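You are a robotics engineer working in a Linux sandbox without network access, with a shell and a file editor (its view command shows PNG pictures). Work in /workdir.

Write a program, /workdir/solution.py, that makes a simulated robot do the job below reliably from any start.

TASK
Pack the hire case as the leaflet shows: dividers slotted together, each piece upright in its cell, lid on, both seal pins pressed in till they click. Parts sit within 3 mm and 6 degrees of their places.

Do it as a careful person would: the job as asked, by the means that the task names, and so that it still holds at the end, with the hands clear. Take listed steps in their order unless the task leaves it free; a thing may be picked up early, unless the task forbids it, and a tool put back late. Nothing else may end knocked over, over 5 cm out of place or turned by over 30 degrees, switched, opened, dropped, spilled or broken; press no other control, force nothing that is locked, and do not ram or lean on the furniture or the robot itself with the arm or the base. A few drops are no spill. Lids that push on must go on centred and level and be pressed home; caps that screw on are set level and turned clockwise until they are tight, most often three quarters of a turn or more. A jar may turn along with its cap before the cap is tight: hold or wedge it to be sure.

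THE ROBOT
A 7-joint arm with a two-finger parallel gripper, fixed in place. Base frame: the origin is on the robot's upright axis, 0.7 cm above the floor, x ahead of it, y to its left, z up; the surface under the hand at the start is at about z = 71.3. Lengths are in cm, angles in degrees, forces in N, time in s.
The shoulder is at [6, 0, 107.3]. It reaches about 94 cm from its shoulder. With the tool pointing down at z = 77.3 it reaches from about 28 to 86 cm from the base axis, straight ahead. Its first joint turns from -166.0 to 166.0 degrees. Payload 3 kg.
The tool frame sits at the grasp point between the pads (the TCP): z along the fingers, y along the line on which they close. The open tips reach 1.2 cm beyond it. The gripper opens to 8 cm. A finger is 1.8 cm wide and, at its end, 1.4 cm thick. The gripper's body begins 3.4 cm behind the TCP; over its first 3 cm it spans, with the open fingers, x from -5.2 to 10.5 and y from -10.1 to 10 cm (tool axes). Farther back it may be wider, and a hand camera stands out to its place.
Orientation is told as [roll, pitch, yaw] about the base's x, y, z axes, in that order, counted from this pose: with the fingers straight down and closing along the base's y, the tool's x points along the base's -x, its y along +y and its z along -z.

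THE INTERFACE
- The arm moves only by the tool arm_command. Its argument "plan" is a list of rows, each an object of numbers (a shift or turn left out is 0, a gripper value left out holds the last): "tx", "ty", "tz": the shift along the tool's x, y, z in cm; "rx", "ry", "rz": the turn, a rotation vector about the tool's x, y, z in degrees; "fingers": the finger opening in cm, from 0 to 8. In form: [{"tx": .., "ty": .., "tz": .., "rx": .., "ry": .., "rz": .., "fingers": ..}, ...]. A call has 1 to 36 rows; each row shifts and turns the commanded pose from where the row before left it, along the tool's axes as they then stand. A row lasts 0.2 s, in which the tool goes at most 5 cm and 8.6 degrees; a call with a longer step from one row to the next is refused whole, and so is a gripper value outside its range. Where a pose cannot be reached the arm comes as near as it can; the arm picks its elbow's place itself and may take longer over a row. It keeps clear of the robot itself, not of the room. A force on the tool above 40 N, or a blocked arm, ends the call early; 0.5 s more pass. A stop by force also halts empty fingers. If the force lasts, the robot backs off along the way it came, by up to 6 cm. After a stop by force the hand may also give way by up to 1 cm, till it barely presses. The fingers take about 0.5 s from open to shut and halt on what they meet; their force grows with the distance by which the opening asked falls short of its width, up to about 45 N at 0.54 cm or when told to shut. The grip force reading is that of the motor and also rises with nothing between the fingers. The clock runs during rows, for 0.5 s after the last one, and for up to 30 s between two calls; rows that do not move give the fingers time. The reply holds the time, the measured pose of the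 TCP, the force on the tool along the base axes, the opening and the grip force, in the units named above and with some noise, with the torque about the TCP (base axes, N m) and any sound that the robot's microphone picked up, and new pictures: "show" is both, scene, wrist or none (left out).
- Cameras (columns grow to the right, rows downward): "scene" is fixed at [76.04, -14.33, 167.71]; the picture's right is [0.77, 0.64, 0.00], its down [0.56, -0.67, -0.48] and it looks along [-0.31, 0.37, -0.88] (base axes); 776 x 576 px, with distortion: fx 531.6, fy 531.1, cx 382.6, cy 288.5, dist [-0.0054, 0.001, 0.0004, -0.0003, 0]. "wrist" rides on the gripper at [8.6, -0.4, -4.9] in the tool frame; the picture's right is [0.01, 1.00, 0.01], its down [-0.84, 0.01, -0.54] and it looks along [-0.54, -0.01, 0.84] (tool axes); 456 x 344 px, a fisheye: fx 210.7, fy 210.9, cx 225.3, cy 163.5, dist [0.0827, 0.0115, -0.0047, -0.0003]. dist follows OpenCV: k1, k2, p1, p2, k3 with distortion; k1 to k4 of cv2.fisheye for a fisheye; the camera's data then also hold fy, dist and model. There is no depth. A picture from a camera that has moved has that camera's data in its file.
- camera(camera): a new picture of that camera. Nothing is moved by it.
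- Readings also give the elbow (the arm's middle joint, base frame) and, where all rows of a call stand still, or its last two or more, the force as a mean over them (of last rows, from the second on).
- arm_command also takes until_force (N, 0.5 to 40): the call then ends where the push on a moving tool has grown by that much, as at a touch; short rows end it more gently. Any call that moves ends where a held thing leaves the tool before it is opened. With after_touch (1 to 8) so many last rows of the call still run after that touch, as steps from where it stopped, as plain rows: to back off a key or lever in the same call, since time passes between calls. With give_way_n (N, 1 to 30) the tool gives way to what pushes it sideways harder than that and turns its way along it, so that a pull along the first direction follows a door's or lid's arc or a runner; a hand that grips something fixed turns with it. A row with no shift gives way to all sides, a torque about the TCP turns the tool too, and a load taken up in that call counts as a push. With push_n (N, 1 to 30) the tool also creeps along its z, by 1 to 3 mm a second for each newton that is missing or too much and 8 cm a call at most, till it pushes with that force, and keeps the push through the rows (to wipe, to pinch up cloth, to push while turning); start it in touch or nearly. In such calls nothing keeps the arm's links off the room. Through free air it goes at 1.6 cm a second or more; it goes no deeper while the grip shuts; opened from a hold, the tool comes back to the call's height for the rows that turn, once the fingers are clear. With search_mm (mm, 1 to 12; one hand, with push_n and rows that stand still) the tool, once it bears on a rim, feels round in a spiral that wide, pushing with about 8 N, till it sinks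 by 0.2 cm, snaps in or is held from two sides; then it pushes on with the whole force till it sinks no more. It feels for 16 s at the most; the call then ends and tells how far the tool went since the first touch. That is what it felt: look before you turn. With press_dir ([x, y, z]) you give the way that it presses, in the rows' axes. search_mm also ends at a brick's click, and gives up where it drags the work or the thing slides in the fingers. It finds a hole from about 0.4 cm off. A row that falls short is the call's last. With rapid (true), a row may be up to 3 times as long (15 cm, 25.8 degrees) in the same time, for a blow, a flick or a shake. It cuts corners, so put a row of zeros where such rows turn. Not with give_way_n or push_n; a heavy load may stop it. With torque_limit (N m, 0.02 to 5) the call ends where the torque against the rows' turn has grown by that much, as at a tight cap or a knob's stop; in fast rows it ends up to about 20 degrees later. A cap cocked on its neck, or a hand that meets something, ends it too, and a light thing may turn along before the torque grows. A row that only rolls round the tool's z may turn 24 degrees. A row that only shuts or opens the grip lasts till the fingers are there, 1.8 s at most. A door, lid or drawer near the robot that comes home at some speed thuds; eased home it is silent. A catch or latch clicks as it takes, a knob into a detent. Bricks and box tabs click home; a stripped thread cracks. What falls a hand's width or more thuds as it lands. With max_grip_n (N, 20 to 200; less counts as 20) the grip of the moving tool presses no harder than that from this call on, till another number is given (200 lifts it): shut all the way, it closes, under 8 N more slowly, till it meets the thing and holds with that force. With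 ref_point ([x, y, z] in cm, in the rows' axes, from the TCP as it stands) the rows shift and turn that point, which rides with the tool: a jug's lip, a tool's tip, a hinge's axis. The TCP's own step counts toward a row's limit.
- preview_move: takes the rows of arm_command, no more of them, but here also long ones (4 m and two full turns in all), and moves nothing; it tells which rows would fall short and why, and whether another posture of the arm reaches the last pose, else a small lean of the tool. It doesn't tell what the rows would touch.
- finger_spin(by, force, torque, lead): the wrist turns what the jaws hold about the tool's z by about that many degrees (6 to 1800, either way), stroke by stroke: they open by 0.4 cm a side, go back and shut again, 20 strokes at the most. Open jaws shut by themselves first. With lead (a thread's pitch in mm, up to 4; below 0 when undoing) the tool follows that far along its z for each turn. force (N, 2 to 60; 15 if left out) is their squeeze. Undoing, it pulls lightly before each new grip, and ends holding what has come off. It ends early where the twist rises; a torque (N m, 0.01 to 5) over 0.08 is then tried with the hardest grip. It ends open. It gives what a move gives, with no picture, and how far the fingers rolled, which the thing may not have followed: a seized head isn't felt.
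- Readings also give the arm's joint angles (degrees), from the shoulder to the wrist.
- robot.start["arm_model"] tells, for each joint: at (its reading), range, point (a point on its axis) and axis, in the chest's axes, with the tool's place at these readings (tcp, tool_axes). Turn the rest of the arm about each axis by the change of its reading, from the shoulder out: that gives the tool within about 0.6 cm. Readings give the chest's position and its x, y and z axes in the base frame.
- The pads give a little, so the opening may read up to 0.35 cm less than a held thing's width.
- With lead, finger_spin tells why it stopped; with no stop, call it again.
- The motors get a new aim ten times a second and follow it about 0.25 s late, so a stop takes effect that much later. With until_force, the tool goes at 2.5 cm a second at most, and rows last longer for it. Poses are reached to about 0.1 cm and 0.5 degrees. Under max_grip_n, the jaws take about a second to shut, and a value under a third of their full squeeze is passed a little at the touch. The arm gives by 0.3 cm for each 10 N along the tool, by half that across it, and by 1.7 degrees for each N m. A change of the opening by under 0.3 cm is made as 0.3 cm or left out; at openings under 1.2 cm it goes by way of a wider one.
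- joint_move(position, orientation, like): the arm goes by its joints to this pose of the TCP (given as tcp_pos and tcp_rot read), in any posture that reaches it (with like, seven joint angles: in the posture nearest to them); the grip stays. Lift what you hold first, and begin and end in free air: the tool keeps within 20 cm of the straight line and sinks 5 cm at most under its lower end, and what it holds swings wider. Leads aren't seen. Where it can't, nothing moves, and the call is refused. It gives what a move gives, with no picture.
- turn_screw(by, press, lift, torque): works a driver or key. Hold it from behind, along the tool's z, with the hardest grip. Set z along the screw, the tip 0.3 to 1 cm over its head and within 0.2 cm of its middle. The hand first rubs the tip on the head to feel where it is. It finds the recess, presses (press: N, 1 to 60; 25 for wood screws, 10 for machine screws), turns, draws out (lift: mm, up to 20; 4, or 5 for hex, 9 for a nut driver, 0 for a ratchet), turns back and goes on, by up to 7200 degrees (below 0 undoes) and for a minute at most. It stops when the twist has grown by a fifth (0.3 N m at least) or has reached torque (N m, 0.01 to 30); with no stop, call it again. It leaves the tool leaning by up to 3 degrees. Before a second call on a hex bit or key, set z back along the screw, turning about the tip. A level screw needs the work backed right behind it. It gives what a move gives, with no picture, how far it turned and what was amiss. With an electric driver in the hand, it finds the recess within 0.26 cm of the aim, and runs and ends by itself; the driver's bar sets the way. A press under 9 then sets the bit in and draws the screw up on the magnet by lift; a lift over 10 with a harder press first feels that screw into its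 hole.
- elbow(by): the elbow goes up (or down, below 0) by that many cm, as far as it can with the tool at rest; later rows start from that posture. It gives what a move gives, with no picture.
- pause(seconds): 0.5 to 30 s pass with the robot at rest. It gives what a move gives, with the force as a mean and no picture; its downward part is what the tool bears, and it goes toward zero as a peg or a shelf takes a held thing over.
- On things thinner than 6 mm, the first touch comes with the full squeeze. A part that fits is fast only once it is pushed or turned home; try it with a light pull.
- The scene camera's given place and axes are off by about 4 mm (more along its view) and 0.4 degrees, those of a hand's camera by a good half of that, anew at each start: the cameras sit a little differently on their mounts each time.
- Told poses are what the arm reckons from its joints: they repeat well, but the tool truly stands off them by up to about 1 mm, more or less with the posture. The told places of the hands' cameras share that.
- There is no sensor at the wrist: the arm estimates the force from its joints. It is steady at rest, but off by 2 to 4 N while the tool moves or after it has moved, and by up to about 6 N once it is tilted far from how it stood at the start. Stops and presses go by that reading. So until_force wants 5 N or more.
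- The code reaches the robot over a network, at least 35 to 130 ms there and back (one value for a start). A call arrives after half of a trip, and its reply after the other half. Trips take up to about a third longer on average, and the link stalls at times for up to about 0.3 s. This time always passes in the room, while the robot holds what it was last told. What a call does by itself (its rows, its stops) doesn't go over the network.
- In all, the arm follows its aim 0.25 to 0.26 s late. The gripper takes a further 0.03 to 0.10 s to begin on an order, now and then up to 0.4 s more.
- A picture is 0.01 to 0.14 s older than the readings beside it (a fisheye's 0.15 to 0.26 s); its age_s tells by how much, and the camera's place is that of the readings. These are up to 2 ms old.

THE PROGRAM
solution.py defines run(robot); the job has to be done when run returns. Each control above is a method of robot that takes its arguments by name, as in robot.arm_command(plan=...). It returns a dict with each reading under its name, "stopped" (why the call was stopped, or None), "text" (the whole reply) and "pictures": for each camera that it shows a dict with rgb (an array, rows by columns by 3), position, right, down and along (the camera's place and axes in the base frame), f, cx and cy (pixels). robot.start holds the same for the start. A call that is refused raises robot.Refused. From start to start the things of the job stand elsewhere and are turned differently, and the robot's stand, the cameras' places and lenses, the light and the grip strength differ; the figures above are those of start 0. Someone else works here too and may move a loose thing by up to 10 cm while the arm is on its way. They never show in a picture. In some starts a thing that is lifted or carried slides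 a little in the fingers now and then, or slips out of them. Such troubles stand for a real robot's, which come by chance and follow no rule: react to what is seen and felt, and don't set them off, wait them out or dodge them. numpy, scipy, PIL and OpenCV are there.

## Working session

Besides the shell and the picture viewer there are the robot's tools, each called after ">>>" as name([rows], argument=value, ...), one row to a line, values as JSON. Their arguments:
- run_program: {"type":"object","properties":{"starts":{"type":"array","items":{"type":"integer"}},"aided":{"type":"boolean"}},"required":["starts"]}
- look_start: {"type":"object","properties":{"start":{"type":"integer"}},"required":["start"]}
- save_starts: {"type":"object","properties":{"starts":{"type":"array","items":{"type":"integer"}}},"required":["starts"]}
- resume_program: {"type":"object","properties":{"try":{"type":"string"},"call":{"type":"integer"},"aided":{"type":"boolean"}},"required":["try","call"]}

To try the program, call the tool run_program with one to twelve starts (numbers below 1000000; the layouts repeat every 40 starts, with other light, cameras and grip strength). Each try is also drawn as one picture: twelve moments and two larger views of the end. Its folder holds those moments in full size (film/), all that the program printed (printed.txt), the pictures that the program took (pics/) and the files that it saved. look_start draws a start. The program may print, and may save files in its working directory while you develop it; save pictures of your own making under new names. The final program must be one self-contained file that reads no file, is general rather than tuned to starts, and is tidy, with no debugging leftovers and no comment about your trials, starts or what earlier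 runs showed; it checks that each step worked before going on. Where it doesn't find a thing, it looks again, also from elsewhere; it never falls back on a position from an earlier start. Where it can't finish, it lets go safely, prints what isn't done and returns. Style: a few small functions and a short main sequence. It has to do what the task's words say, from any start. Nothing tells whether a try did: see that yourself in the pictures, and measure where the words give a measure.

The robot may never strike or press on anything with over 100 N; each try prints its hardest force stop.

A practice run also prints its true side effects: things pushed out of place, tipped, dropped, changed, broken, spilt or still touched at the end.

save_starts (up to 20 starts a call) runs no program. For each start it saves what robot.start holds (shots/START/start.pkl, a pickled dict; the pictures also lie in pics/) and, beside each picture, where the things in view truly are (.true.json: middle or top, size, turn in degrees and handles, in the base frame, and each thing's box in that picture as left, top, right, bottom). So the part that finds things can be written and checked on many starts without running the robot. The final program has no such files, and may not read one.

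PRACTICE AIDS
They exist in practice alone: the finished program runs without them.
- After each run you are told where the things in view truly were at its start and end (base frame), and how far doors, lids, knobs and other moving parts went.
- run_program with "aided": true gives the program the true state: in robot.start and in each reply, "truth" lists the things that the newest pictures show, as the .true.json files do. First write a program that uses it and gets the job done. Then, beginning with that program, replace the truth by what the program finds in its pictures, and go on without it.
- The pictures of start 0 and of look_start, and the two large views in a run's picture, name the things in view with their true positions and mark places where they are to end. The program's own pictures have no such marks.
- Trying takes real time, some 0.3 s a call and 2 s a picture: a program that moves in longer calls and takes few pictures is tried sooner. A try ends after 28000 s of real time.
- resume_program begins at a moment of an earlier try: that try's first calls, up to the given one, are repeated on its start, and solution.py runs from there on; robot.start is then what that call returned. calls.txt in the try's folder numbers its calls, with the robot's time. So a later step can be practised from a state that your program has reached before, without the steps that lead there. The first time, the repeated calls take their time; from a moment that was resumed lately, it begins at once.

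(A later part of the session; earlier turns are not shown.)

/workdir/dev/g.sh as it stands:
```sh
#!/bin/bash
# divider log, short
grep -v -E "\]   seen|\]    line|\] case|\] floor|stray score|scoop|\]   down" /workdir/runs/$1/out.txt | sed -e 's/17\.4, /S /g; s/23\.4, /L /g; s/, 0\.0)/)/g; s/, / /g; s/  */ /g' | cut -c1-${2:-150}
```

```bash
cd /workdir && cat src/g_dividers.py src/h_cups.py
```

```text
# ---------------------------------------------------------------- step 2: the dividers

DIVIDER_PLACES = [(LONG, 0, 3, 0), (LONG, 0, -3, 0), (SHORT, 0, 0, 90), (SHORT, -6, 0, 90), (SHORT, 6, 0, 90)]
PINCH_FROM_END, SCOOP_FROM_END = 2.25, 0.9
PARKING = np.array([0, -5.5, LID[2]])       # where a divider is stood on the lid


def across(pose, divider):
    return abs(pose.local(divider.pose.p)[1])


def survey_store(bench):
    """Finds the lid and the loose dividers. One that is hidden by a fallen one is kept while its board shows."""
    scale, store = bench.scale, bench.store

    def look(frame, x, y, distance, yaw=90, slant=4):
        target = frame([x, y, 0])
        return bench.look_at(target, distance, wrap(frame.yaw + yaw - outward(target) - 45) + 45, slant)

    views = [look(store, 0, y, distance) for y, distance in ((18, 28), (3, 23), (-5, 23), (-12, 23))]
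    bench.lid = find_lid(views[:2], store @ Pose(18 * Y), scale).pose
    kept = [d for d in bench.dividers if not d.fallen and shows_board(views[1:], d, scale)]
    fresh = [*find_dividers(views[1:], store, (-26, 20), (-17, 17), scale),
             *find_dividers(views[:3], bench.lid @ Pose(scale * LID[2] * Z), (-15, 15), (-10, 10), scale)]
    bench.dividers = fresh + [old for old in kept if all(across(old.pose, new) > 1.3 for new in fresh)]
    for _ in range(3):
        spot = spot_fallen(views, store, bench.dividers, scale)
        if not spot:
            break
        close = [look(spot, 0, 0, 19)] + [look(spot, -6 * side, 0, 21, 90 - 90 * side, 35) for side in (1, -1)]
        others = [d for d in bench.dividers if d.fallen or across(spot, d) > 2.5 or any(across(d.pose, old) < 0.4 for old in kept)]
        fallen = fit_fallen(views + close, spot, others, scale)
        print("  fallen", fallen.length, bench.case.local(fallen.pose.p), round(lean(fallen.pose)), shows_board(close, fallen, scale))  #D
        if not shows_board(close, replace(fallen, length=0.8 * fallen.length), scale):
            break
        bench.dividers = others + [fallen]
    if not any(divider.fallen for divider in bench.dividers):
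        bench.dividers = fresh
    print("store", bench.case.local(bench.lid.p), [(d.length, *bench.case.local(d.pose.p).round(1).tolist()) for d in bench.dividers], len(fresh))  #D


def shove_cost(bench, frame, x, limit):
    """What it takes to push a divider so far that it can be grasped at x; best away from the case."""
    beyond = abs(x) - limit
    return (beyond > 0.01) * (DETOUR + beyond / 2 + 2 * (x * frame.R[:, 0] @ bench.mat.R[:, 0] > 0))


def pinches(bench, divider):
    """Grasps of the top edge: best near the middle, worst where the fingers can't follow it into the case."""
    scale, end = bench.scale, bench.scale * divider.length / 2
    for x in np.r_[0, np.arange(end - PINCH_FROM_END + 4.2, 0.5, -0.3)]:
        inside = min(x, end - PINCH_FROM_END)
        at_slot = abs(wrap(inside - end, scale * CELL) - scale * WALL) < 1.5
        hindered = at_slot and divider.length == SHORT
        height = scale * DIVIDER_HEIGHT + TIP - (1.2 if hindered else 1.8)
        for side, yaw, slack in product((1, -1), (0, 180), (1.3, 0.7, 0.45)):
            cost = inside / 8 + 2 * hindered + at_slot + 0.3 / slack + 2 * shove_cost(bench, divider.pose, side * x, inside)
            yield Grasp(divider.pose, Pose(np.array([side * x, 0, height]), hand(yaw)), WALL, slack, cost, divider)


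def scoops(bench, divider):
    """Grasps from above that take in both long edges of a fallen divider, in a level frame on its lower one."""
    height, limit = bench.scale * DIVIDER_HEIGHT, bench.scale * divider.length / 2 - SCOOP_FROM_END
    pose = divider.pose.nudged([0, 0, height, 180, 0, 0]) if lean(divider.pose) > 90 else divider.pose
    pose = pose.nudged([0, 0, 0, 0, 0, 180 * (pose.R[2, 1] > 0)])
    rise, span = height * pose.R[2, 2], -height * pose.R[2, 1]
    frame = pose.nudged([0, 0, 0, heading([rise, span]), 0, 0])
    others = frame.local(bench.obstacles(but=divider))
    taken_in = others[(np.abs(others[:, 1] - span / 2) < span / 2 + 0.7) & (others[:, 2] > 0.4), 0]
    for x, side, yaw, slack in product(np.arange(limit + 12, 0, -0.3), (1, -1), (0, 180), (1.4, 0.7)):
        low, high = (frame.local(bench.ground(frame([side * x, y, 0]), 1.1))[2] for y in (-1.3, span + 1.3))
        grip = Pose(np.array([side * x, span / 2, max(low, 0) + TIP + 0.3]), hand(yaw))
        cost = 8 + min(x, limit) / 5 + 0.5 / slack + shove_cost(bench, frame, side * x, limit)
        if np.all(np.abs(taken_in - side * x) > FINGER_WIDTH / 2 + 0.3) and high - max(low, 0) < 0.2:
            yield Grasp(frame, grip, span + WALL * rise / height, slack, cost, divider)


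def shove_divider(bench, grasp, distance):
    """Pushes a divider along its length towards a grasp, so that its end stands out from its neighbours."""
    arm, divider, scale = bench.arm, grasp.thing, bench.scale
    pose = divider.pose.nudged([0, 0, 0, 0, 0, 180 * (divider.pose.local(grasp.pose.p)[0] < 0)])
    x, way, pushes = distance - scale * divider.length / 2 - FINGER_THICKNESS, towards(pose.yaw), []
    for share, y, yaw in product(np.arange(0.2, 1, 0.15), (0, 0.5, -0.5), (90, 270)):
        spot = pose([x, 0, share * DIVIDER_HEIGHT])
        grip = Pose(y * Y + max(0.6, bench.ground(spot)[2] - spot[2] + TIP + 0.3) * Z, hand(yaw))
        pushes.append(Grasp(Pose(spot, turn(pose.yaw * Z)), grip, 0, 0, abs(share - 0.5 - pose.R[2, 2] / 4) + abs(y)))
    push = bench.choose(pushes, 0.3, -0.2, but=divider)
    start = push.pose.shifted(-(distance + 1.4) * way)
    bench.go(bench.above(start, 10), fingers=0)
    if bench.lower(start):
        bench.dividers.remove(divider)
        bench.skim(push.grip.p[2] - 0.6)
        arm.feel(arm.aim.shifted((distance + 1.4) * way), 8, 0.3)
        print("  shoved", round(distance, 1), pose.local(arm.pose.p) - x * X, arm.reply["ft_force"])  #D
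        arm.shift(-0.8 * way, 0.3)
    arm.shift(5 * Z)


def rest_on_lid(bench, place):
    """Gives the divider in the hand a place on the lid, with either end of the lid as the x axis."""
    frames = [bench.lid.nudged([0, 0, 0, 0, 0, yaw]) @ place for yaw in (0, 180)]
    bench.held = bench.choose([replace(bench.held, frame=frame, slack=1.4) for frame in frames], 0.1, -1)


def tip_off_handle(bench, side):
    """Nudges the lower edge of a divider that lies on the lid's handle off it, and pushes that edge in until it stands."""
    arm, scale = bench.arm, bench.scale
    astride = min((bench.lid @ Pose((scale * LID[2] + TIP + 0.5) * Z, hand(yaw)) for yaw in (0, 180)), key=strain)
    opening, nudge = scale * DIVIDER_HEIGHT + 0.2, 1.15
    bench.go(astride.shifted(5 * Z), fingers=6.5)
    bench.reach(astride)
    arm.sink(1.0)
    arm.shift(0.75 * Z)
    arm.grip(*np.linspace(6, opening, 5))
    arm.shift(nudge * side, 0.15)
    arm.shift((scale * HANDLE[1] + WALL + 0.1 - opening / 2 - nudge) * side, 0.1)
    arm.shift(0.8 * side, 0.1)
    arm.shift(5 * Z)


def scoop(bench, grasp):
    """Closes the fingers towards the lower edge of a fallen divider, which rights it if it is steep."""
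    arm, way = bench.arm, -grasp.frame.R[:, 1]
    bench.go(bench.above(grasp.pose, 12), fingers=grasp.opening)
    bench.reach(grasp.pose)
    bench.skim(0.8 * (grasp.width - 2.7))
    at_rest = arm.force
    for opening in np.r_[np.arange(grasp.width, 0.8, -0.5), 0.5]:
        arm.grip(opening)
        print("    scoop", opening, arm.opening, arm.force - at_rest)  #D
        if norm(arm.force - at_rest) > 7:
            arm.grip(opening + 0.6, opening + 1.2)
            raise Trouble("a divider is caught")
        if arm.opening > opening + 0.2:
            break
        arm.shift(0.25 * way * (opening > 0.8))


def raise_divider(bench, grasp):
    """Takes a fallen divider to the lid: upright, or by its edges to lean it against the handle."""
    arm, divider, scale = bench.arm, grasp.thing, bench.scale
    scoop(bench, grasp)
    by_edges, up = arm.opening > 1, divider.pose.R[:, 2] @ grasp.frame.R
    width = arm.opening + 0.3 if by_edges else WALL
    arm.close_on(width)
    frame = Pose(divider.pose(scale * DIVIDER_HEIGHT / 2 * Z), grasp.frame.R) if by_edges else grasp.frame
    bench.held = replace(grasp, frame=frame, grip=Pose(frame.local(arm.pose.p) * [1, 0, 1], grasp.grip.R), width=width)
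    if not bench.holding():
        raise Trouble("the fingers missed")
    bench.dividers.remove(divider)
    if by_edges:
        rest_on_lid(bench, Pose(scale * (HANDLE[2] + WALL) * Z))
    else:
        rest_on_lid(bench, Pose(scale * PARKING, turn(-25 * (up[2] < 0) * X)))       # upside down, it is to fall flat
    bench.lift()
    side = -np.sign(up[1]) * bench.held.frame.R[:, 1]
    bench.let_go()
    if by_edges:
        tip_off_handle(bench, side)


def pinch_divider(bench, grasp):
    """Picks up a standing divider after a close look."""
    divider = grasp.thing
    targets = [grasp.frame([0, 0, DIVIDER_HEIGHT]) - aside * facing_away(grasp.frame).R[:, 1] for aside in (7, 2)]
    views = [bench.look_at(target, 19, polar(grasp.pose)[3], 0) for target in targets]
    fit = refine(views, grasp.frame, divider_model(divider.length, bench.scale), (0.15, 0.2, 0, 0, 0, 1), (3, 2))
    print("divider", divider.length, "grasp", grasp.grip.p, grasp.opening, "relook", grasp.frame.local(fit.pose.p), round(fit.support, 2))  #D
    if fit.support < 0.45 or norm(fit.pose.p - grasp.frame.p) > 0.3:
        raise Trouble("the divider has moved")
    grasp.frame = fit.pose
    bench.go(grasp.pose.shifted(5.5 * Z), fingers=grasp.opening)
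    bench.take(grasp)
    bench.dividers.remove(divider)
    rest_on_lid(bench, Pose(bench.scale * PARKING))
    bench.lift()


def take_divider(bench, length):
    """Gets a divider of this length into the hand, first making room or righting one where that is needed."""
    if not bench.cups:
        survey_table(bench)
    for _ in range(10):
        survey_store(bench)
        dividers = [divider for divider in bench.dividers if divider.length == length or divider.fallen]
        if not dividers:
            raise Trouble("no such divider is to be seen")
        grasp = bench.choose([grasp for d in dividers for grasp in (scoops if d.fallen else pinches)(bench, d)], 0.6)
        divider = grasp.thing
        beyond = abs(grasp.grip.p[0]) - bench.scale * divider.length / 2 + (SCOOP_FROM_END if divider.fallen else PINCH_FROM_END)
        if divider.fallen or beyond > 0.01: print("  plan", divider.fallen, grasp.grip.p, round(grasp.width, 2), grasp.slack, round(beyond, 1))  #D
        if beyond > 0.01:
            shove_divider(bench, grasp, min(beyond + 1.2, 4.2))
        elif divider.fallen:
            raise_divider(bench, grasp)
        else:
            return pinch_divider(bench, grasp)
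    raise Trouble("no divider can be made to stand ready")


def way_in(place, length, scale):
    """A divider's poses on its way past the rim: one corner dips in, moves up to the wall, and the other follows."""
    corner, rim = scale * length / 2, scale * (RIM[2] - FLOOR)
    steps = ((-0.3, 0.8, 4), (-0.3, -0.5, 4), (0.15, -0.5, 2.5), (0.25, -0.5, 0), (0.05, -0.9, 0))
    return [place.nudged([corner + x, 0, rim + z, 0, tilt, 0]) @ Pose(-corner * X) for x, z, tilt in steps]


def insert_divider(bench, length, x, y, yaw):
    """Lowers the divider in the hand into the case. Returns whether it came to rest with its slots engaged."""
    arm, grip = bench.arm, bench.held.grip
    yaw = min((yaw, yaw + 180), key=lambda angle: strain(bench.at(x, y, FLOOR, angle) @ grip))
    bench.track_case([bench.look_from(Pose(bench.case([0, 0, 17]), bench.at(x, y, 0, yaw).R @ grip.R))])
    place = bench.at(x, y, FLOOR, yaw)
    first, *others = [pose @ grip for pose in way_in(place, length, bench.scale)]
    bench.go(first.shifted(3 * Z))
    bench.lower(first)
    lag = (arm.aim.p - first.p) @ place.R[:, 1] * place.R[:, 1]
    for pose in others:
        arm.feel(pose.shifted(lag), 6, 0.25)
        if arm.reply["stopped"]: print("  caught", place.local(bench.load().p))  #D
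    for along in (0.1, -0.2, 0.3, -0.4, 0.2):
        arm.sink(RIM[2])
        print("  down", place.local(bench.load().p), turn_vector(place.R.T @ bench.load().R), arm.opening)  #D
        if place.local(bench.load().p)[2] < 1.5:
            return True
        arm.shift(0.5 * Z + along * place.R[:, 0], 0.25)
    return False


def bring_divider(bench, length, x, y, yaw):
    take_divider(bench, length)
    if not any(insert_divider(bench, length, x, y, yaw) for _ in range(2)):
        raise Trouble("the divider doesn't go in")
    bench.release()


def divider_is_in(bench, length, x, y, yaw):
    """Looks at a divider's place from above and from the side, and presses it down where it stands proud."""
    model = divider_model(length, bench.scale)
    for _ in range(4):
        top = bench.at(x, y, FLOOR + DIVIDER_HEIGHT, yaw)
        facing = wrap(top.yaw + 90 - outward(top.p) - 45, 180) + 45
        views = [bench.look_at(top.p, 19, facing, slant) for slant in (3, 32)]
        bench.track_case(views)
        place = bench.at(x, y, FLOOR, yaw)
        guesses = [place.nudged([0, 0, z, 0, tilt * z, 0]) for z in (0, 0.5, 1, 1.6) for tilt in (0, 5, -5)][2:]
        fit = best_fit(views, guesses, model, (0.2, 0.2, 0.5, 0, 3, 1), (5, 3, 2))
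        print("  seen", place.local(fit.pose.p), turn_vector(place.R.T @ fit.pose.R), round(fit.support, 2))  #D
        if fit.support < 0.6:
            return False
        proud, along = max((place.local(fit.pose(along * X))[2], along) for along in (CELL, -CELL))
        if proud < 0.2:
            return True
        bench.press(top.nudged([along * (lean(fit.pose) > 1.5), 0, 0, 0, 0, 0]), proud, 15)
    raise Trouble("the divider doesn't go home")


def pack_dividers(bench):
    for place in DIVIDER_PLACES:
        persist(bench, bring_divider, divider_is_in, *place)


# ---------------------------------------------------------------- step 3: the pieces

CUP_PLACES = ([(VOTIVE, x, 0) for x in (-9, -3, 3, 9)] + [(SHOT, x, y) for y in (6, -6) for x in (-3, 3)]
              + [(POT, x, y) for y in (6, -6) for x in (-9, 9)])
TABLE_SPOTS = ((-8, -17), (14, -17), (36, -17), (36, 6), (16, 8), (-8, 8))


def examine_cup(bench, hint):
    """The cup, standing or lying, that three close views make of a doubtful one, or None."""
    kind, scale, middle = hint.kind, bench.scale, on_ground(hint.pose([0, 0, 3]), bench.mat, bench.scale)
    views = [bench.look_at(middle + 2 * Z, 21, yaw, 25) for yaw in (-60, 45, 150)]
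    lain = islice(cup_hints(views, middle + grid(*[np.arange(-3, 3, 0.3)] * 2), kind, LYING, scale), 1)
    cups = [fit_cup(views, kind, pose, bench.mat, scale) for pose in [Pose(middle)] + [cup.pose for cup in lain]]
    print("  examined", kind.name, bench.case.local(middle)[:2], round(lean(hint.pose)), round(hint.support, 2), [(round(lean(c.pose)), round(wrap(heading(c.pose.R[:, 2]) - bench.case.yaw)), round(float(c.support), 2)) for c in cups])  #D
    return max((cup for cup in cups if cup.support > 0.32), key=lambda cup: cup.support, default=None)


def survey_cups(bench):
    """Finds the loose cups: the plain ones first and, while some of a kind are missing, doubtful and lying ones."""
    scale = bench.scale
    views = [bench.look_at(bench.at(x, y).p, 27) for x, y in TABLE_SPOTS]
    spots = bench.case(grid(np.arange(-24, 54, 0.45), np.arange(-29, 26, 0.45), -0.2))
    standing, bench.cups = find_cups(views, spots, bench.mat, scale), []
    for kind in KINDS:
        missing = 4 - sum(packed is kind for packed, _, _ in bench.packed)
        hints = chain([cup for cup in standing if cup.kind is kind], islice(cup_hints(views, spots, kind, LYING, scale), 12))
        while missing and (cup := next(hints, None)):
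            loose = outside(*bench.case.local(cup.pose([0, 0, 3]))[:2], scale * RIM) > 1
            if loose and all(apart(cup.pose, other.pose) > 3.8 for other in bench.cups):
                plain = cup.support > 0.4 and lean(cup.pose) < 45
                if plain or (cup := examine_cup(bench, cup)):
                    bench.cups.append(cup)
                    missing -= 1
    print("cups", [(c.kind.name[:2], *bench.case.local(c.pose.p)[:2].round(1).tolist(), round(lean(c.pose)), round(float(c.support), 2)) for c in bench.cups])  #D


def survey_table(bench):
    survey_cups(bench)
    survey_pins(bench, 2)


def side_grip(x, z, yaw, pitch):
    """The tool's pose in the frame of a round thing on its side; at yaw 0 the pitch leans the hand towards +z."""
    return Pose(np.array([x, 0, z]), lying(X, 0).R.T @ hand(yaw, pitch))


def standing_grasps(cup, scale):
    """Grasps of the part that stands out of the case. A leaning hand reaches farther, most with its pads' tips."""
    lowest = scale * (RIM[2] - FLOOR) + 0.25
    for pitch, short in [(pitch, 0) for pitch in (0, 15, -15, 28, -28, 40)] + [(44, 0.4), (48, 0.8)]:
        height = lowest + TIP * np.cos(np.radians(pitch)) + FINGER_WIDTH / 2 * np.sin(np.radians(abs(pitch)))
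        for yaw, slack in product(range(0, 360, 15), (2.6, 1.0)):
            grip = Pose((height - short / 2) * Z + short * towards(yaw), hand(yaw, pitch))
            yield Grasp(cup.pose, grip, 2 * scale * CUP_RADIUS, slack, abs(pitch) / 12 + 3 * short, cup)


def lying_grasps(cup, scale):
    """Grasps of a lying cup. A hand that leans far over its mouth can stand it up; any other can only move it."""
    righting = [(0, 52, 6), (180, -30, 6.5), (180, -20, 7.5)]
    moving = [(yaw, pitch, DETOUR + abs(pitch) / 20) for yaw, pitch in product((0, 180), (0, 20, -15, 40, 55))]
    for (yaw, pitch, cost), slack in product(righting + moving, (2.6, 1.0)):
        grip = side_grip(0.2, scale * cup.kind.height - 1.8, yaw, pitch)
        yield Grasp(cup.pose, grip, 2 * scale * (CUP_RADIUS - 0.1), slack, cost, cup)


def cup_grasps(cup, scale):
    return (lying_grasps if lean(cup.pose) > 45 else standing_grasps)(cup, scale)


def choose_cup(bench, kind):
    """The handiest grasp of a cup of this kind or, where there is no room for any, of the nearest other cup."""
    if not any(cup.kind is kind for cup in bench.cups):
        survey_table(bench)
    wanted = [cup for cup in bench.cups if cup.kind is kind]
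    if not wanted:
        raise Trouble(f"no {kind.name} is to be seen")
    with suppress(NoRoom):
        return bench.choose([grasp for cup in wanted for grasp in cup_grasps(cup, bench.scale)], 1.2)
    others = {cup: min(apart(cup.pose, one.pose) for one in wanted) for cup in bench.cups if cup not in wanted}
    return bench.choose([replace(grasp, cost=grasp.cost + distance / 2) for cup, distance in others.items() if distance < 16
                         for grasp in cup_grasps(cup, bench.scale)], 1.2)


def pick_cup(bench, grasp):
    """Closes on a cup after a look whether it is still there."""
    kind = grasp.thing.kind
    view = bench.look_from(bench.above(grasp.pose, 13), fingers=grasp.opening)
    level = (0, 0.3, 0.3) if lean(grasp.frame) > 45 else (0.3, 0.3)
    fit = refine([view], grasp.frame, cup_model(kind, bench.scale), level, (5, 3, 2))
    print(kind.name, bench.case.local(grasp.frame.p), round(lean(grasp.frame)), "grasp", polar(grasp.pose)[[1, 3, 4, 5]].round(), grasp.slack, "relook", (fit.pose.p - grasp.frame.p)[:2], round(fit.support, 2))  #D
    if fit.support < 0.35 or norm(fit.pose.p - grasp.frame.p) > 0.6:
        raise Trouble(f"the {kind.name} has moved")
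    bench.take(replace(grasp, frame=fit.pose))
    bench.cups.remove(grasp.thing)
    bench.draw_in(CUP_RADIUS if lean(grasp.frame) < 45 else kind.height)


def take_cup(bench, kind):
    """Gets a cup of this kind into the hand, first standing it up or clearing the way where that is needed."""
    for _ in range(6):
        grasp = choose_cup(bench, kind)
        pick_cup(bench, grasp)
        if grasp.thing.kind is kind and lean(grasp.frame) < 45:
            return bench.lift()
        attitude = LYING[0] if grasp.cost >= DETOUR else STANDING[0]
        bench.put_aside(next(cup_grasps(replace(grasp.thing, pose=attitude), bench.scale)))
        bench.cups = []
    raise Trouble(f"no {kind.name} can be made to stand ready")


def diagonal(bench, grasp, foot):
    """The grasp, moved to a cup in a cell and turned so that the fingers come between its neighbours."""
    across = heading(grasp.grip.R[:, 1]) - bench.case.yaw
    frames = [Pose(foot + 0.5 * Z, turn((yaw - across) * Z)) for yaw in (45, 135, 225, 315)]
    best = bench.choose([replace(grasp, frame=frame, slack=1.2) for frame in frames], 1.0, -0.4)
    return replace(best, frame=Pose(foot, best.frame.R))


def bring_cup(bench, kind, x, y):
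    take_cup(bench, kind)
    put = diagonal(bench, bench.held, bench.at(x, y, FLOOR).p)
    bench.go(bench.above(put.pose, 13))
    if bench.set_down(put.frame) > 2:
        raise Trouble(f"the {kind.name} doesn't go into its cell")
    bench.release()


def cup_is_in(bench, kind, x, y):
    """Looks into a cell and centres the cup that stands there."""
    for tolerance in (0.17, 0.17, 0.2, 0.23, 0.28):
        view = bench.look_at(bench.at(x, y, kind.height).p, 14, polar(bench.arm.aim)[3], 0)
        bench.track_case([view])
        cell = bench.at(x, y, FLOOR)
        guesses = [cell] + [cell.shifted(0.45 * towards(yaw)) for yaw in range(0, 360, 60)]
        fit = best_fit([view], guesses, mouth_model(kind, bench.scale), (0.3, 0.3), (4, 3, 2))
        print("  seen", cell.local(fit.pose.p)[:2], round(fit.support, 2))  #D
        if fit.support < 0.58:
            return False
        bench.packed.add((kind, x, y))
        if norm(fit.pose.p - cell.p) < tolerance:
            return True
        grasp = diagonal(bench, next(cup_grasps(Cup(kind, fit.pose), bench.scale)), fit.pose.p)
        bench.go(grasp.pose.shifted(4 * Z), fingers=grasp.opening)
        bench.take(grasp)
        bench.set_down(Pose(cell.p, grasp.frame.R))
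        bench.release()
    raise Trouble(f"the {kind.name} doesn't stay in the middle of its cell")


def pack_cups(bench):
    survey_cups(bench)
    for place in CUP_PLACES:
        persist(bench, bring_cup, cup_is_in, *place)
```

```bash
cd /workdir && cat src/i_lid.py src/j_pins.py src/z_main.py; cat dev/harness.py dev/inj_div.py
```

```text
# ---------------------------------------------------------------- step 4: the lid

def lid_grasps(lid, scale):
    """Grasps of the handle by its sides or, less good, by its ends."""
    for yaw, pitch in product((0, 90, 180, 270), (0, 12, -12, 24, 36)):
        grip = Pose((scale * (LID[2] + 0.5) + TIP) * Z, hand(yaw, pitch))
        by_ends = yaw in (90, 270)
        yield Grasp(lid, grip, 2 * scale * HANDLE[0 if by_ends else 1], 2.4, abs(pitch) / 12 + 4 * by_ends)


def take_lid(bench):
    """Lifts the lid by its handle, first drawing its tab out from under the case's ledge."""
    arm, scale = bench.arm, bench.scale
    area = Pose(flat(bench.lid.p) + bench.mat.p[2] * Z)
    views = [bench.look_at(area([0, 0, 4]), distance, yaw) for distance, yaw in ((32, 70), (25, 0))]
    fit = find_lid(views, area, scale)
    print("lid", bench.case.local(fit.pose.p), round(wrap(fit.pose.yaw - bench.case.yaw, 180)), round(lean(fit.pose), 1), round(fit.support, 2))  #D
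    if fit.support < 0.4:
        raise Trouble("the lid isn't to be seen")
    bench.lid = fit.pose
    grasp = bench.choose(lid_grasps(fit.pose, scale), 0.3)
    views.append(bench.look_from(bench.above(grasp.pose, 15), fingers=8))
    fit = refine(views, fit.pose, lid_model(scale), (0.3, 0.3, 0.1, 0.5, 0.5, 1), (3, 2))
    if refine(views[-1:], fit.pose, lid_model(scale), (0.1, 0.1), (2,)).support < 0.4:
        raise Trouble("the lid has moved")
    bench.go(bench.above(grasp.pose, 11), fingers=grasp.opening)
    bench.take(replace(grasp, frame=fit.pose))
    for step in (0.8 * Z, 3 * unit(flat(fit.pose.p - bench.case.p)), 4 * Z):
        arm.feel(within_reach(arm.aim.shifted(step)), 10)
    bench.go(bench.above(arm.aim, 20))


def bring_lid(bench):
    bench.track_case([bench.look_at(bench.case([0, 0, 4]), 22, yaw) for yaw in (-80, 80)])
    take_lid(bench)
    places = [bench.at(0, 0, LEDGE[2], yaw) for yaw in (0, 180)]
    place = min(places, key=lambda place: abs(wrap(place.yaw - bench.load().yaw)) / 90 + strain(place @ bench.held.grip))
    seated = place @ bench.held.grip
    bench.look_from(bench.above(seated, 20))
    bench.go(seated.shifted(7 * Z))
    if bench.set_down(place, 1.6, 12) > 0.7:
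        raise Trouble("the lid doesn't go on")
    bench.release(2.4)


def lid_is_on(bench):
    place = bench.at(0, 0, LEDGE[2])
    views = [bench.look_at(bench.case([0, 0, 6]), 22, yaw) for yaw in (90, 0)]
    fit = refine(views, place, lid_model(bench.scale), (0.3, 0.3, 0.3, 2, 2, 1), (5, 3, 2))
    print("  lid on", place.local(fit.pose.p), turn_vector(place.R.T @ fit.pose.R), round(fit.support, 2))  #D
    if fit.support > 0.55:
        bench.lid = fit.pose
    return fit.support > 0.55 and norm(fit.pose.p - place.p) < 0.5 and lean(fit.pose) < 1.8


def close_case(bench):
    persist(bench, bring_lid, lid_is_on)


# ---------------------------------------------------------------- step 5: the pins

TAB_TOP = LUG[2] + TAB_THICKNESS
PIN_SPOTS = ((-8, -17), (14, -17), (-30, -17), (-8, 10), (16, 8), (36, 6), (36, -17), (-30, 6))


def slant_grasp(pin, scale, slack=3.0):
    """The grasp of a lying pin with the hand leaning over its head, so that it can be stood on its tip."""
    return Grasp(pin, side_grip(0.6, 1.1, 0, 50), 2 * scale * HEAD_RADIUS, slack, 0, pin)


def moving_grasps(pin, scale):
    """Grasps of a lying pin from all sides, each centred on what comes between the pads."""
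    points = pin(np.vstack(pin_solids(scale) + [ring(SHANK_RADIUS, z, 6) for z in np.arange(-2, 0, 0.3)]))
    head = pin([0, 0, 0.6])
    for aside, pitch in product(range(0, 360, 15), range(-24, 45, 4)):
        yaw = heading(pin.R[:, 2]) + aside
        x, y, _ = Pose(head, turn(yaw * Z)).local(points).T
        low, high = np.percentile(y[np.abs(x) < FINGER_WIDTH / 2 + 0.2], [0, 100])
        pose = Pose(head + (low + high) / 2 * towards(yaw + 90) + min(0.5 + abs(pitch) / 150, 0.7) * Z, hand(yaw, pitch))
        cost = 2 + abs(wrap(aside, 90)) / 20 + abs(wrap(aside, 180)) / 60 + abs(pitch) / 20
        for slack in (1.6, 0.8):
            yield Grasp(pin, pin.inverse() @ pose, high - low, slack, cost, pin)


def tipping_grasps(pin, scale):
    """Grasps of a pin that stands on its head. Their frame lies flat once the pin is sure to fall on its side."""
    tilted, grip = Pose(0.45 * X, turn(-20 * Y)), side_grip(0.3, -0.1, 0, -45)
    for yaw in range(0, 360, 15):
        yield Grasp(pin.nudged([0, 0, 0, 0, 0, yaw]) @ tilted.inverse(), tilted @ grip, 2 * scale * HEAD_RADIUS, 1.6, 2, pin)


def pin_grasps(bench, pin):
    if lean(pin) > 150:
        return list(tipping_grasps(pin, bench.scale))
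    lies_flat = abs(lean(pin) - 90) < 2 and not -1.2 < past_mat(pin.p, bench.mat, bench.scale) < 4.5
    return [slant_grasp(pin, bench.scale, slack) for slack in (3.0, 1.6) if lies_flat] + list(moving_grasps(pin, bench.scale))


def examine_pin(bench, head):
    """The pose of the pin whose head is near the point, from two close views, or None."""
    views = [bench.look_at(head, 18, yaw, 14) for yaw in (-20, 100)]
    spots = red_spots(views, head + grid(*[np.arange(-4, 4, 0.2)] * 2))
    if not len(spots):
        return None
    fit = fit_pin(views, min(spots, key=lambda spot: norm(spot - head)), bench.mat, bench.scale)
    print("pin", bench.case.local(fit.pose.p), round(wrap(heading(fit.pose.R[:, 2]) - bench.case.yaw)), round(lean(fit.pose)), round(fit.support, 2))  #D
    return fit.pose if fit.support > 0.45 else None


def survey_pins(bench, count):
    """Looks over the table, first where pins were last, until it has found that many loose ones."""
    places, bench.pins = [bench.case.local(pin.p)[:2] for pin in bench.pins] + list(PIN_SPOTS), []
    for x, y in places:
        area = bench.at(x, y)
        spots = red_spots([bench.look_at(area.p, 27)], area(grid(*[np.arange(-17, 17, 0.25)] * 2, 1.0)))
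        for head in spots[outside(*bench.case.local(spots).T[:2], bench.scale * LUG) > 0.5][:4]:
            if all(norm(head - pin.p) > 2.5 for pin in bench.pins) and (pin := examine_pin(bench, head)):
                bench.pins.append(pin)
            if len(bench.pins) == count:
                return


def pick_pin(bench, grasp):
    """Closes on a pin after a look whether it is still there."""
    pin = grasp.thing
    view = bench.look_from(bench.above(grasp.pose, 9.5), fingers=grasp.opening)
    fit = refine([view], pin, pin_model(bench.scale), (0.3, 0.3) if lean(pin) > 150 else (0, 0.3, 0.3, 5), (5, 3, 2))
    print("  grasp", grasp.grip.p, polar(grasp.pose).round(), round(grasp.width, 1), grasp.slack, round(grasp.cost, 1), "relook", pin.local(fit.pose.p), round(fit.support, 2))  #D
    if fit.support < 0.4:
        raise Trouble("the pin has moved")
    bench.take(replace(grasp, frame=fit.pose @ pin.inverse() @ grasp.frame))
    bench.pins = [other for other in bench.pins if other is not pin]
    bench.draw_in(SHANK_LENGTH)


def take_pin(bench, count):
    """Gets one of that many pins into the slanting hand, first laying it elsewhere where there is no room for that."""
    for _ in range(5):
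        survey_pins(bench, count)
        if not bench.pins:
            raise Trouble("no loose pin is to be seen")
        grasp = bench.choose([grasp for pin in bench.pins for grasp in pin_grasps(bench, pin)], 0.6, -0.5)
        pick_pin(bench, grasp)
        if grasp.cost == 0:
            return bench.lift()
        laid = bench.put_aside(slant_grasp(lying(bench.scale * Z, 0), bench.scale))
        bench.pins, count = [laid], 1
    raise Trouble("the pin doesn't stay where it is laid")


def bring_pin(bench, side):
    """Stands a pin in the hole of a tab, with the hand leaning away from the case."""
    take_pin(bench, 2 if side < 0 else 1)
    seats = [(bench.at(side * HOLE_X, 0, TAB_TOP + 1, 90 - 90 * side + by), abs(by) / 30) for by in range(-60, 61, 15)]
    put = bench.choose([replace(bench.held, frame=seat, slack=0, cost=cost) for seat, cost in seats], 0.3)
    bench.go(put.pose.shifted(8 * Z))
    for aside in (0 * X, 0.2 * X, -0.2 * X, 0.2 * Y, -0.2 * Y):
        if bench.set_down(put.frame @ Pose(aside - bench.scale * Z), SHANK_LENGTH + 0.3, 9) < 1.45:
            return bench.release(2)
        bench.arm.shift(3 * Z)
    raise Trouble("the pin doesn't go into its hole")


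def pin_is_in(bench, side):
    """Looks whether a pin stands in the tab, and presses it home."""
    seat = bench.at(side * HOLE_X, 0, TAB_TOP, 90 - 90 * side)
    view = bench.look_at(seat.p, 16, wrap(seat.yaw + 180 - outward(seat.p) - 45) + 45 + 20 * -side, 25)
    fit = best_fit([view], [seat.shifted(z * Z) for z in (0, 0.7, 1.4)], head_model(bench.scale), (0.2, 0.2, 0.4), (5, 3, 2))
    print("  seen", seat.local(fit.pose.p), round(fit.support, 2))  #D
    if fit.support < 0.5:
        return False
    left, sound = bench.press(seat.shifted(bench.scale * HEAD_HEIGHT * Z), max(seat.local(fit.pose.p)[2], 0.8), 30)
    if "snap" not in sound and "click" not in sound and left > 0.15:
        raise Trouble("the pin doesn't click home")
    return left > -0.6


def seal_case(bench):
    for side in (-1, 1):
        persist(bench, bring_pin, pin_is_in, side)


# ---------------------------------------------------------------- the job

def persist(bench, bring, is_in, *place, tries=10):
    """Brings a part to its place until it is seen to be there. After trouble, it looks at everything afresh."""
    trouble = None
    for _ in range(tries):
        try:
            if trouble:
                bench.let_go()
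            else:
                bring(bench, *place)
            if is_in(bench, *place):
                return bench.tried.clear()
            trouble = None
        except Trouble as error:
            print("TROUBLE", error)  #D
            trouble = bench.last_trouble = error
        bench.cups = []
    raise Trouble(bench.last_trouble)


def withdraw(bench):
    """Leaves the hand empty and clear of the work."""
    for _ in range(3):
        with suppress(Trouble):
            bench.let_go()
            return bench.go(bench.above(bench.arm.aim, 25))


def run(robot):
    bench = Bench(robot)
    steps = {"measuring the case": study_case, "dividers": pack_dividers, "pieces": pack_cups,
             "lid": close_case, "seal pins": seal_case}
    try:
        for name, step in list(steps.items()):
            step(bench)
            del steps[name]
        print("The case is packed and sealed.")
    except Trouble as trouble:
        print(f"Stopped because {trouble}. Not done: {', '.join(steps)}.")
    if bench.mat:
        bench.let_go(); bench.look_at(bench.case([0, 0, 4]), 30)  #D
        withdraw(bench)


# ---- dev harness
import pickle as _pk, traceback as _tb, sys as _sys, time as _time, builtins as _b
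_LOG = []; _OUT = []; LIMIT = globals().get("LIMIT", 1500)
def print(*a):
    with np.printoptions(precision=2, suppress=True, linewidth=220):
        _OUT.append('[%d] ' % len(_LOG) + ' '.join(str(x) for x in a))
def _slim(o):
    o = dict(o); o['pictures'] = {k: {a: b for a, b in p.items() if a != 'rgb'} for k, p in (o.get('pictures') or {}).items()}
    return o
class _Spy:
    def __init__(s, r):
        s._r = r; s.start = r.start; s.Refused = r.Refused; _LOG.append(('start', {}, _slim(r.start), ''))
    def __getattr__(s, name):
        def call(**kw):
            if len(_LOG) > LIMIT: raise RuntimeError("call limit")
            o = getattr(s._r, name)(**kw)
            st = [f.name for f in _tb.extract_stack()]; st = st[st.index('run') + 2:-1]
            _LOG.append((name, kw, _slim(o), '/'.join(st)))
            return o
        return call
_run = run
def run(robot):
    t0 = _time.process_time()
    try:
        _run(_Spy(robot))
    except Exception:
        _OUT.append(_tb.format_exc()); _b.print(_OUT[-1][-500:])
    finally:
        _OUT.append('cpu %.0f calls %d pics %d' % (_time.process_time() - t0, len(_LOG), sum(len(l[2]['pictures']) for l in _LOG)))
        _pk.dump(_LOG, open('log.pkl', 'wb')); open('out.txt', 'w').write('\n'.join(_OUT) + '\n'); _b.print(_OUT[-1])

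# ---- dev: only dividers, with many drops
_lift = Bench.lift; _count = [0]
def lift(bench):
    _lift(bench); arm = bench.arm
    if not hasattr(bench, "rng"):
        bench.rng = np.random.default_rng(int(abs(arm.robot.start["tcp_pos"][0]) * 1000) + SEED)
    rng = bench.rng
    if not bench.held.thing.fallen and _count[0] < 3 and rng.random() < (0.5 if bench.held.thing.pose.p[2] < bench.mat.p[2] + 3 else 0.15):
        _count[0] += 1; h = rng.uniform(2, 8)
        arm.follow(straight(arm.aim, arm.aim.shifted((h - 3) * Z).nudged([0, rng.normal() * .2, 0, rng.normal() * 2, rng.normal() * 2, rng.normal() * 1]), 1))
        arm.grip(4)
        bench.held = None; print("DROP", h)
        raise Trouble("dropped")
Bench.lift = lift
def pack_cups(bench): raise Trouble("END OF TEST")
SEED = 0
LIMIT = 700
```

```bash
cd /workdir && for s in 7 2 1; do echo == $s; dev/g.sh 027_start$s | sed -n '/DROP/,$p' | grep -v -E "\] cups|\] pin|examined" | head -48; done
```

```text
== 7
[68] DROP 2.895481977437025
[68] TROUBLE dropped
[86] store [-30.75 3.35 -0.08] [(L -29.0 -9.2 0.6) (S -32.3 -14.8) (S -30.7 -17.0) (S -31.7 -19.6)] 4
[89] divider 23.4 grasp [-1.75 0. 3.28] 1.6 relook [-0.03 -0.09 0. ] 0.9
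[97] DROP 5.599145023057877
[97] TROUBLE dropped
[118] fallen 23.4 [-28.88 -9.36 0.64] 34 True
[118] store [-30.73 3.37 -0.13] [(S -30.7 -17.0) (S -32.3 -14.8) (S -31.7 -19.6) (L -28.9 -9.4 0.6)] 3
[119] plan True [-15.7 1.09 1.66] 2.42 1.4 4.8
[124] shoved 4.2 [-0.16 0.76 1.54] [2.5 -1.9 -1.3]
[133] fallen 23.4 [-32.98 -9.86 -0.13] 29 True
[133] store [-30.76 3.44 -0.09] [(S -30.7 -17.0) (S -32.3 -14.8) (S -31.7 -19.6) (L -33.0 -9.9 -0.1)] 3
[134] plan True [-10.6 0.94 1.7 ] 2.15 0.7 -0.3
[159] store [-30.74 3.46 -0.11] [(S -32.3 -14.8) (S -30.7 -17.0) (S -31.7 -19.6) (L -30.9 -1.9 3.6)] 4
[162] divider 23.4 grasp [1.75 0. 3.28] 1.6 relook [-0.13 0.13 -0. ] 0.87
[174] caught [0.03 0. 4.02]
[185] store [-30.63 3.37 -0.15] [(S -32.1 -14.9) (S -30.5 -17.1) (S -31.5 -19.7)] 3
[188] divider 17.4 grasp [0. 0. 3.28] 1.0 relook [ 0.02 -0.07 0. ] 1.0
[196] DROP 2.4482673376775246
[196] TROUBLE dropped
[218] fallen 17.4 [-31.6 -20.07 1.23] 119 True
[218] store [-30.61 3.33 -0.12] [(S -32.1 -14.9) (S -30.4 -17.1) (S -31.6 -20.1 1.2)] 2
[221] divider 17.4 grasp [6.53 0. 3.28] 1.0 relook [-0.01 -0.06 0. ] 1.0
[240] track [-0.04 -0.17 0. ] -0.13 0.95
[248] fallen 17.4 [-31.6 -20.07 1.28] 122 True
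[248] store [-30.61 3.42 -0.1 ] [(S -32.1 -14.8) (S -31.6 -20.1 1.3)] 1
[251] divider 17.4 grasp [0. 0. 3.28] 1.6 relook [ 0.03 -0.04 0. ] 1.0
[278] fallen 17.4 [-31.61 -20.09 1.27] 121 True
[278] store [-30.66 3.37 -0.13] [(S -31.6 -20.1 1.3)] 0
[279] plan True [-15.08 1.67 1.52] 3.49 1.4 7.2
[285] shoved 4.2 [-5.44 -0.61 0.98] [0.2 -1.0 -1.3]
[295] fallen 17.4 [-31.63 -20.13 1.26] 121 True
[295] store [-30.69 3.41 -0.02] [(S -31.6 -20.1 1.3)] 0
[296] plan True [-16.28 1.66 1.64] 3.47 1.4 8.4
[303] unwound [27.7 -22.2 10.1 142.1 4.6 59.8 -3.9]
[311] fallen 17.4 [-31.61 -20.13 1.29] 122 True
[311] store [-30.69 3.42 -0.08] [(S -31.6 -20.1 1.3)] 0
[312] plan True [-15.08 1.64 1.64] 3.44 1.4 7.2
[319] unwound [27.3 -22.3 10.6 142.2 4.5 59.7 -3.5]
[327] fallen 17.4 [-31.63 -20.12 1.27] 121 True
[327] store [-30.69 3.38 -0.06] [(S -31.6 -20.1 1.3)] 0
[328] plan True [-17.48 1.66 1.66] 3.47 1.4 9.6
[334] shoved 4.2 [-1.11 -0.55 1. ] [-0.1 0.1 -1.5]
[344] fallen 17.4 [-35.09 -20.88 0.15] 106 True
[344] store [-30.68 3.39 -0.07] [(S -35.1 -20.9 0.2)] 0
[345] plan True [-11.48 1.87 1.81] 3.82 1.4 3.6
[352] shoved 4.2 [-0.18 -1.08 1.6 ] [3.0 -2.3 -1.6]
[356] unwound [27.5 -22.3 10.4 142.2 4.3 59.8 -3.4]
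== 2
[42] DROP 2.6659469268738567
[42] TROUBLE dropped
[70] fallen 23.4 [-30. -9.21 0.96] 14 True
[70] store [-32.97 3.88 -0.1 ] [(L -30.1 -11.7) (S -30.1 -14.2) (S -28.1 -18.7) (S -30.1 -16.8) (L -30.0 -9.2 1.0)] 4
[73] divider 23.4 grasp [-1.52 0. 3.21] 1.0 relook [ 0.01 -0.01 0. ] 0.96
[99] fallen 23.4 [-29.91 -9.29 1. ] 15 True
[99] store [-33. 3.82 -0.09] [(S -28.2 -18.8) (S -30.1 -14.3) (S -30.1 -16.8) (L -29.9 -9.3 1.0)] 3
[100] plan True [10.07 0.47 1.5 ] 1.24 1.4 -0.6
[121] store [-32.99 3.82 -0.12] [(S -30.1 -14.3) (S -28.2 -18.8) (S -30.1 -16.8) (L -34.0 -1.5 3.6)] 4
[124] divider 23.4 grasp [1.52 0. 3.21] 1.6 relook [-0.15 0.03 0. ] 0.84
[147] store [-32.91 3.81 -0.1 ] [(S -28.1 -18.8) (S -30.0 -16.8) (S -30.0 -14.3)] 3
[150] divider 17.4 grasp [0. 0. 3.21] 1.0 relook [-0.03 -0.01 0. ] 1.0
[158] DROP 4.473336373451506
[158] TROUBLE dropped
[186] fallen 17.4 [-29.73 -14.35 1.23] 85 True
[186] store [-32.93 3.8 -0.11] [(S -28.1 -18.8) (S -30.0 -16.8) (S -29.7 -14.3 1.2)] 2
[189] divider 17.4 grasp [-4.25 0. 3.81] 1.0 relook [-0. -0.03 0. ] 1.0
[215] fallen 17.4 [-29.71 -14.31 1.25] 86 True
[215] store [-32.92 3.79 -0.1 ] [(S -28.0 -18.8) (S -29.7 -14.3 1.2)] 1
[218] divider 17.4 grasp [0. 0. 3.21] 1.6 relook [ 0.03 -0.01 0. ] 1.0
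[244] fallen 17.4 [-29.73 -14.22 1.24] 87 True
[244] store [-32.91 3.89 -0.1 ] [(S -29.7 -14.2 1.2)] 0
[245] plan True [-0.2 1.9 1.5] 3.82 1.4 -7.5
[279] fallen 17.4 [-33.67 -0.48 3.82] 88 True
[279] store [-32.86 4.26 -0.11] [(S -33.7 -0.5 3.8)] 0
[280] plan True [-3.8 1.9 1.5] 3.81 1.4 -3.9
[289] TROUBLE the fingers missed
[309] unwound [27.3 -22.9 11.0 141.7 5.0 60.6 -4.0]
[319] fallen 17.4 [-33.49 -0.24 3.79] 87 True
[319] store [-32.87 4.25 -0.12] [(S -33.5 -0.2 3.8)] 0
[320] plan True [4.1 1.9 1.5] 3.82 1.4 -3.6
[355] fallen 17.4 [-33.67 0.37 3.78] 87 True
[355] store [-32.79 4.8 -0.12] [(S -33.7 0.4 3.8)] 0
[356] plan True [-4.1 1.9 1.5] 3.82 1.4 -3.6
[391] fallen 17.4 [-33.33 1.19 3.74] 87 True
[391] store [-32.65 5.66 -0.12] [(S -33.3 1.2 3.7)] 0
[392] plan True [-4.1 1.9 1.5] 3.82 1.4 -3.6
[427] fallen 17.4 [-33.42 1.93 3.81] 88 True
[427] store [-32.51 6.36 -0.13] [(S -33.4 1.9 3.8)] 0
[428] plan True [4.1 1.9 1.5] 3.81 1.4 -3.6
[463] fallen 17.4 [-33.2 2.21 3.83] 88 True
[463] store [-32.48 6.68 -0.13] [(S -33.2 2.2 3.8)] 0
[464] plan True [-4.4 1.9 1.5] 3.81 1.4 -3.3
[499] fallen 17.4 [-33.34 2.51 3.81] 88 True
[499] store [-32.45 7.03 -0.1 ] [(S -33.3 2.5 3.8)] 0
[500] plan True [-5.3 1.9 1.5] 3.81 1.4 -2.4
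[532] store [-32.43 7.06 -0.18] [(S -33.1 6.1 4.8)] 1
[535] divider 17.4 grasp [0. 0. 3.21] 1.6 relook [ 0.16 -0.08 0. ] 0.51
== 1
[100] DROP 5.045984083761196
[100] TROUBLE dropped
[131] fallen 17.4 [-28.25 -18.59 1.24] 42 True
[131] store [-27.63 2.56 -0.14] [(S -29.4 -13.9) (S -29.4 -16.4) (S -28.2 -18.6 1.2)] 1
[134] divider 17.4 grasp [-1.64 0. 3.71] 1.0 relook [-0.03 0.01 0. ] 1.0
[160] fallen 17.4 [-28.24 -18.57 1.21] 41 True
[160] store [-27.67 2.59 -0.14] [(S -29.4 -16.3) (S -28.2 -18.6 1.2)] 0
[163] divider 17.4 grasp [1.64 0. 3.71] 1.6 relook [-0.03 0.33 0. ] 0.78
[163] TROUBLE the divider has moved
[194] fallen 17.4 [-28.28 -18.61 1.17] 41 True
[194] store [-27.7 2.56 -0.13] [(S -29.4 -16.4) (S -28.3 -18.6 1.2)] 0
[197] divider 17.4 grasp [-1.64 0. 3.71] 1.6 relook [-0.01 0.33 0. ] 0.85
[197] TROUBLE the divider has moved
[228] fallen 17.4 [-28.23 -18.58 1.13] 39 True
[228] store [-27.68 2.63 -0.13] [(S -29.4 -16.3) (S -28.2 -18.6 1.1)] 0
[231] divider 17.4 grasp [4.34 0. 3.71] 1.6 relook [-0.04 0.32 0. ] 0.78
[231] TROUBLE the divider has moved
[259] fallen 17.4 [-28.24 -18.59 1.16] 42 True
[259] store [-27.72 2.6 -0.15] [(S -29.4 -16.4) (S -28.2 -18.6 1.2)] 0
[262] divider 17.4 grasp [2.84 0. 3.71] 1.6 relook [-0.05 0.3 0. ] 0.71
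[262] TROUBLE the divider has moved
[293] fallen 17.4 [-28.21 -18.61 1.16] 41 True
[293] store [-27.67 2.58 -0.17] [(S -29.4 -16.4) (S -28.2 -18.6 1.2)] 0
[296] divider 17.4 grasp [-2.84 0. 3.71] 1.6 relook [-0.01 0.32 0. ] 0.75
[296] TROUBLE the divider has moved
[299] Stopped because the divider has moved. Not done: dividers pieces lid seal pins.
cpu 65 calls 303 pics 225
```

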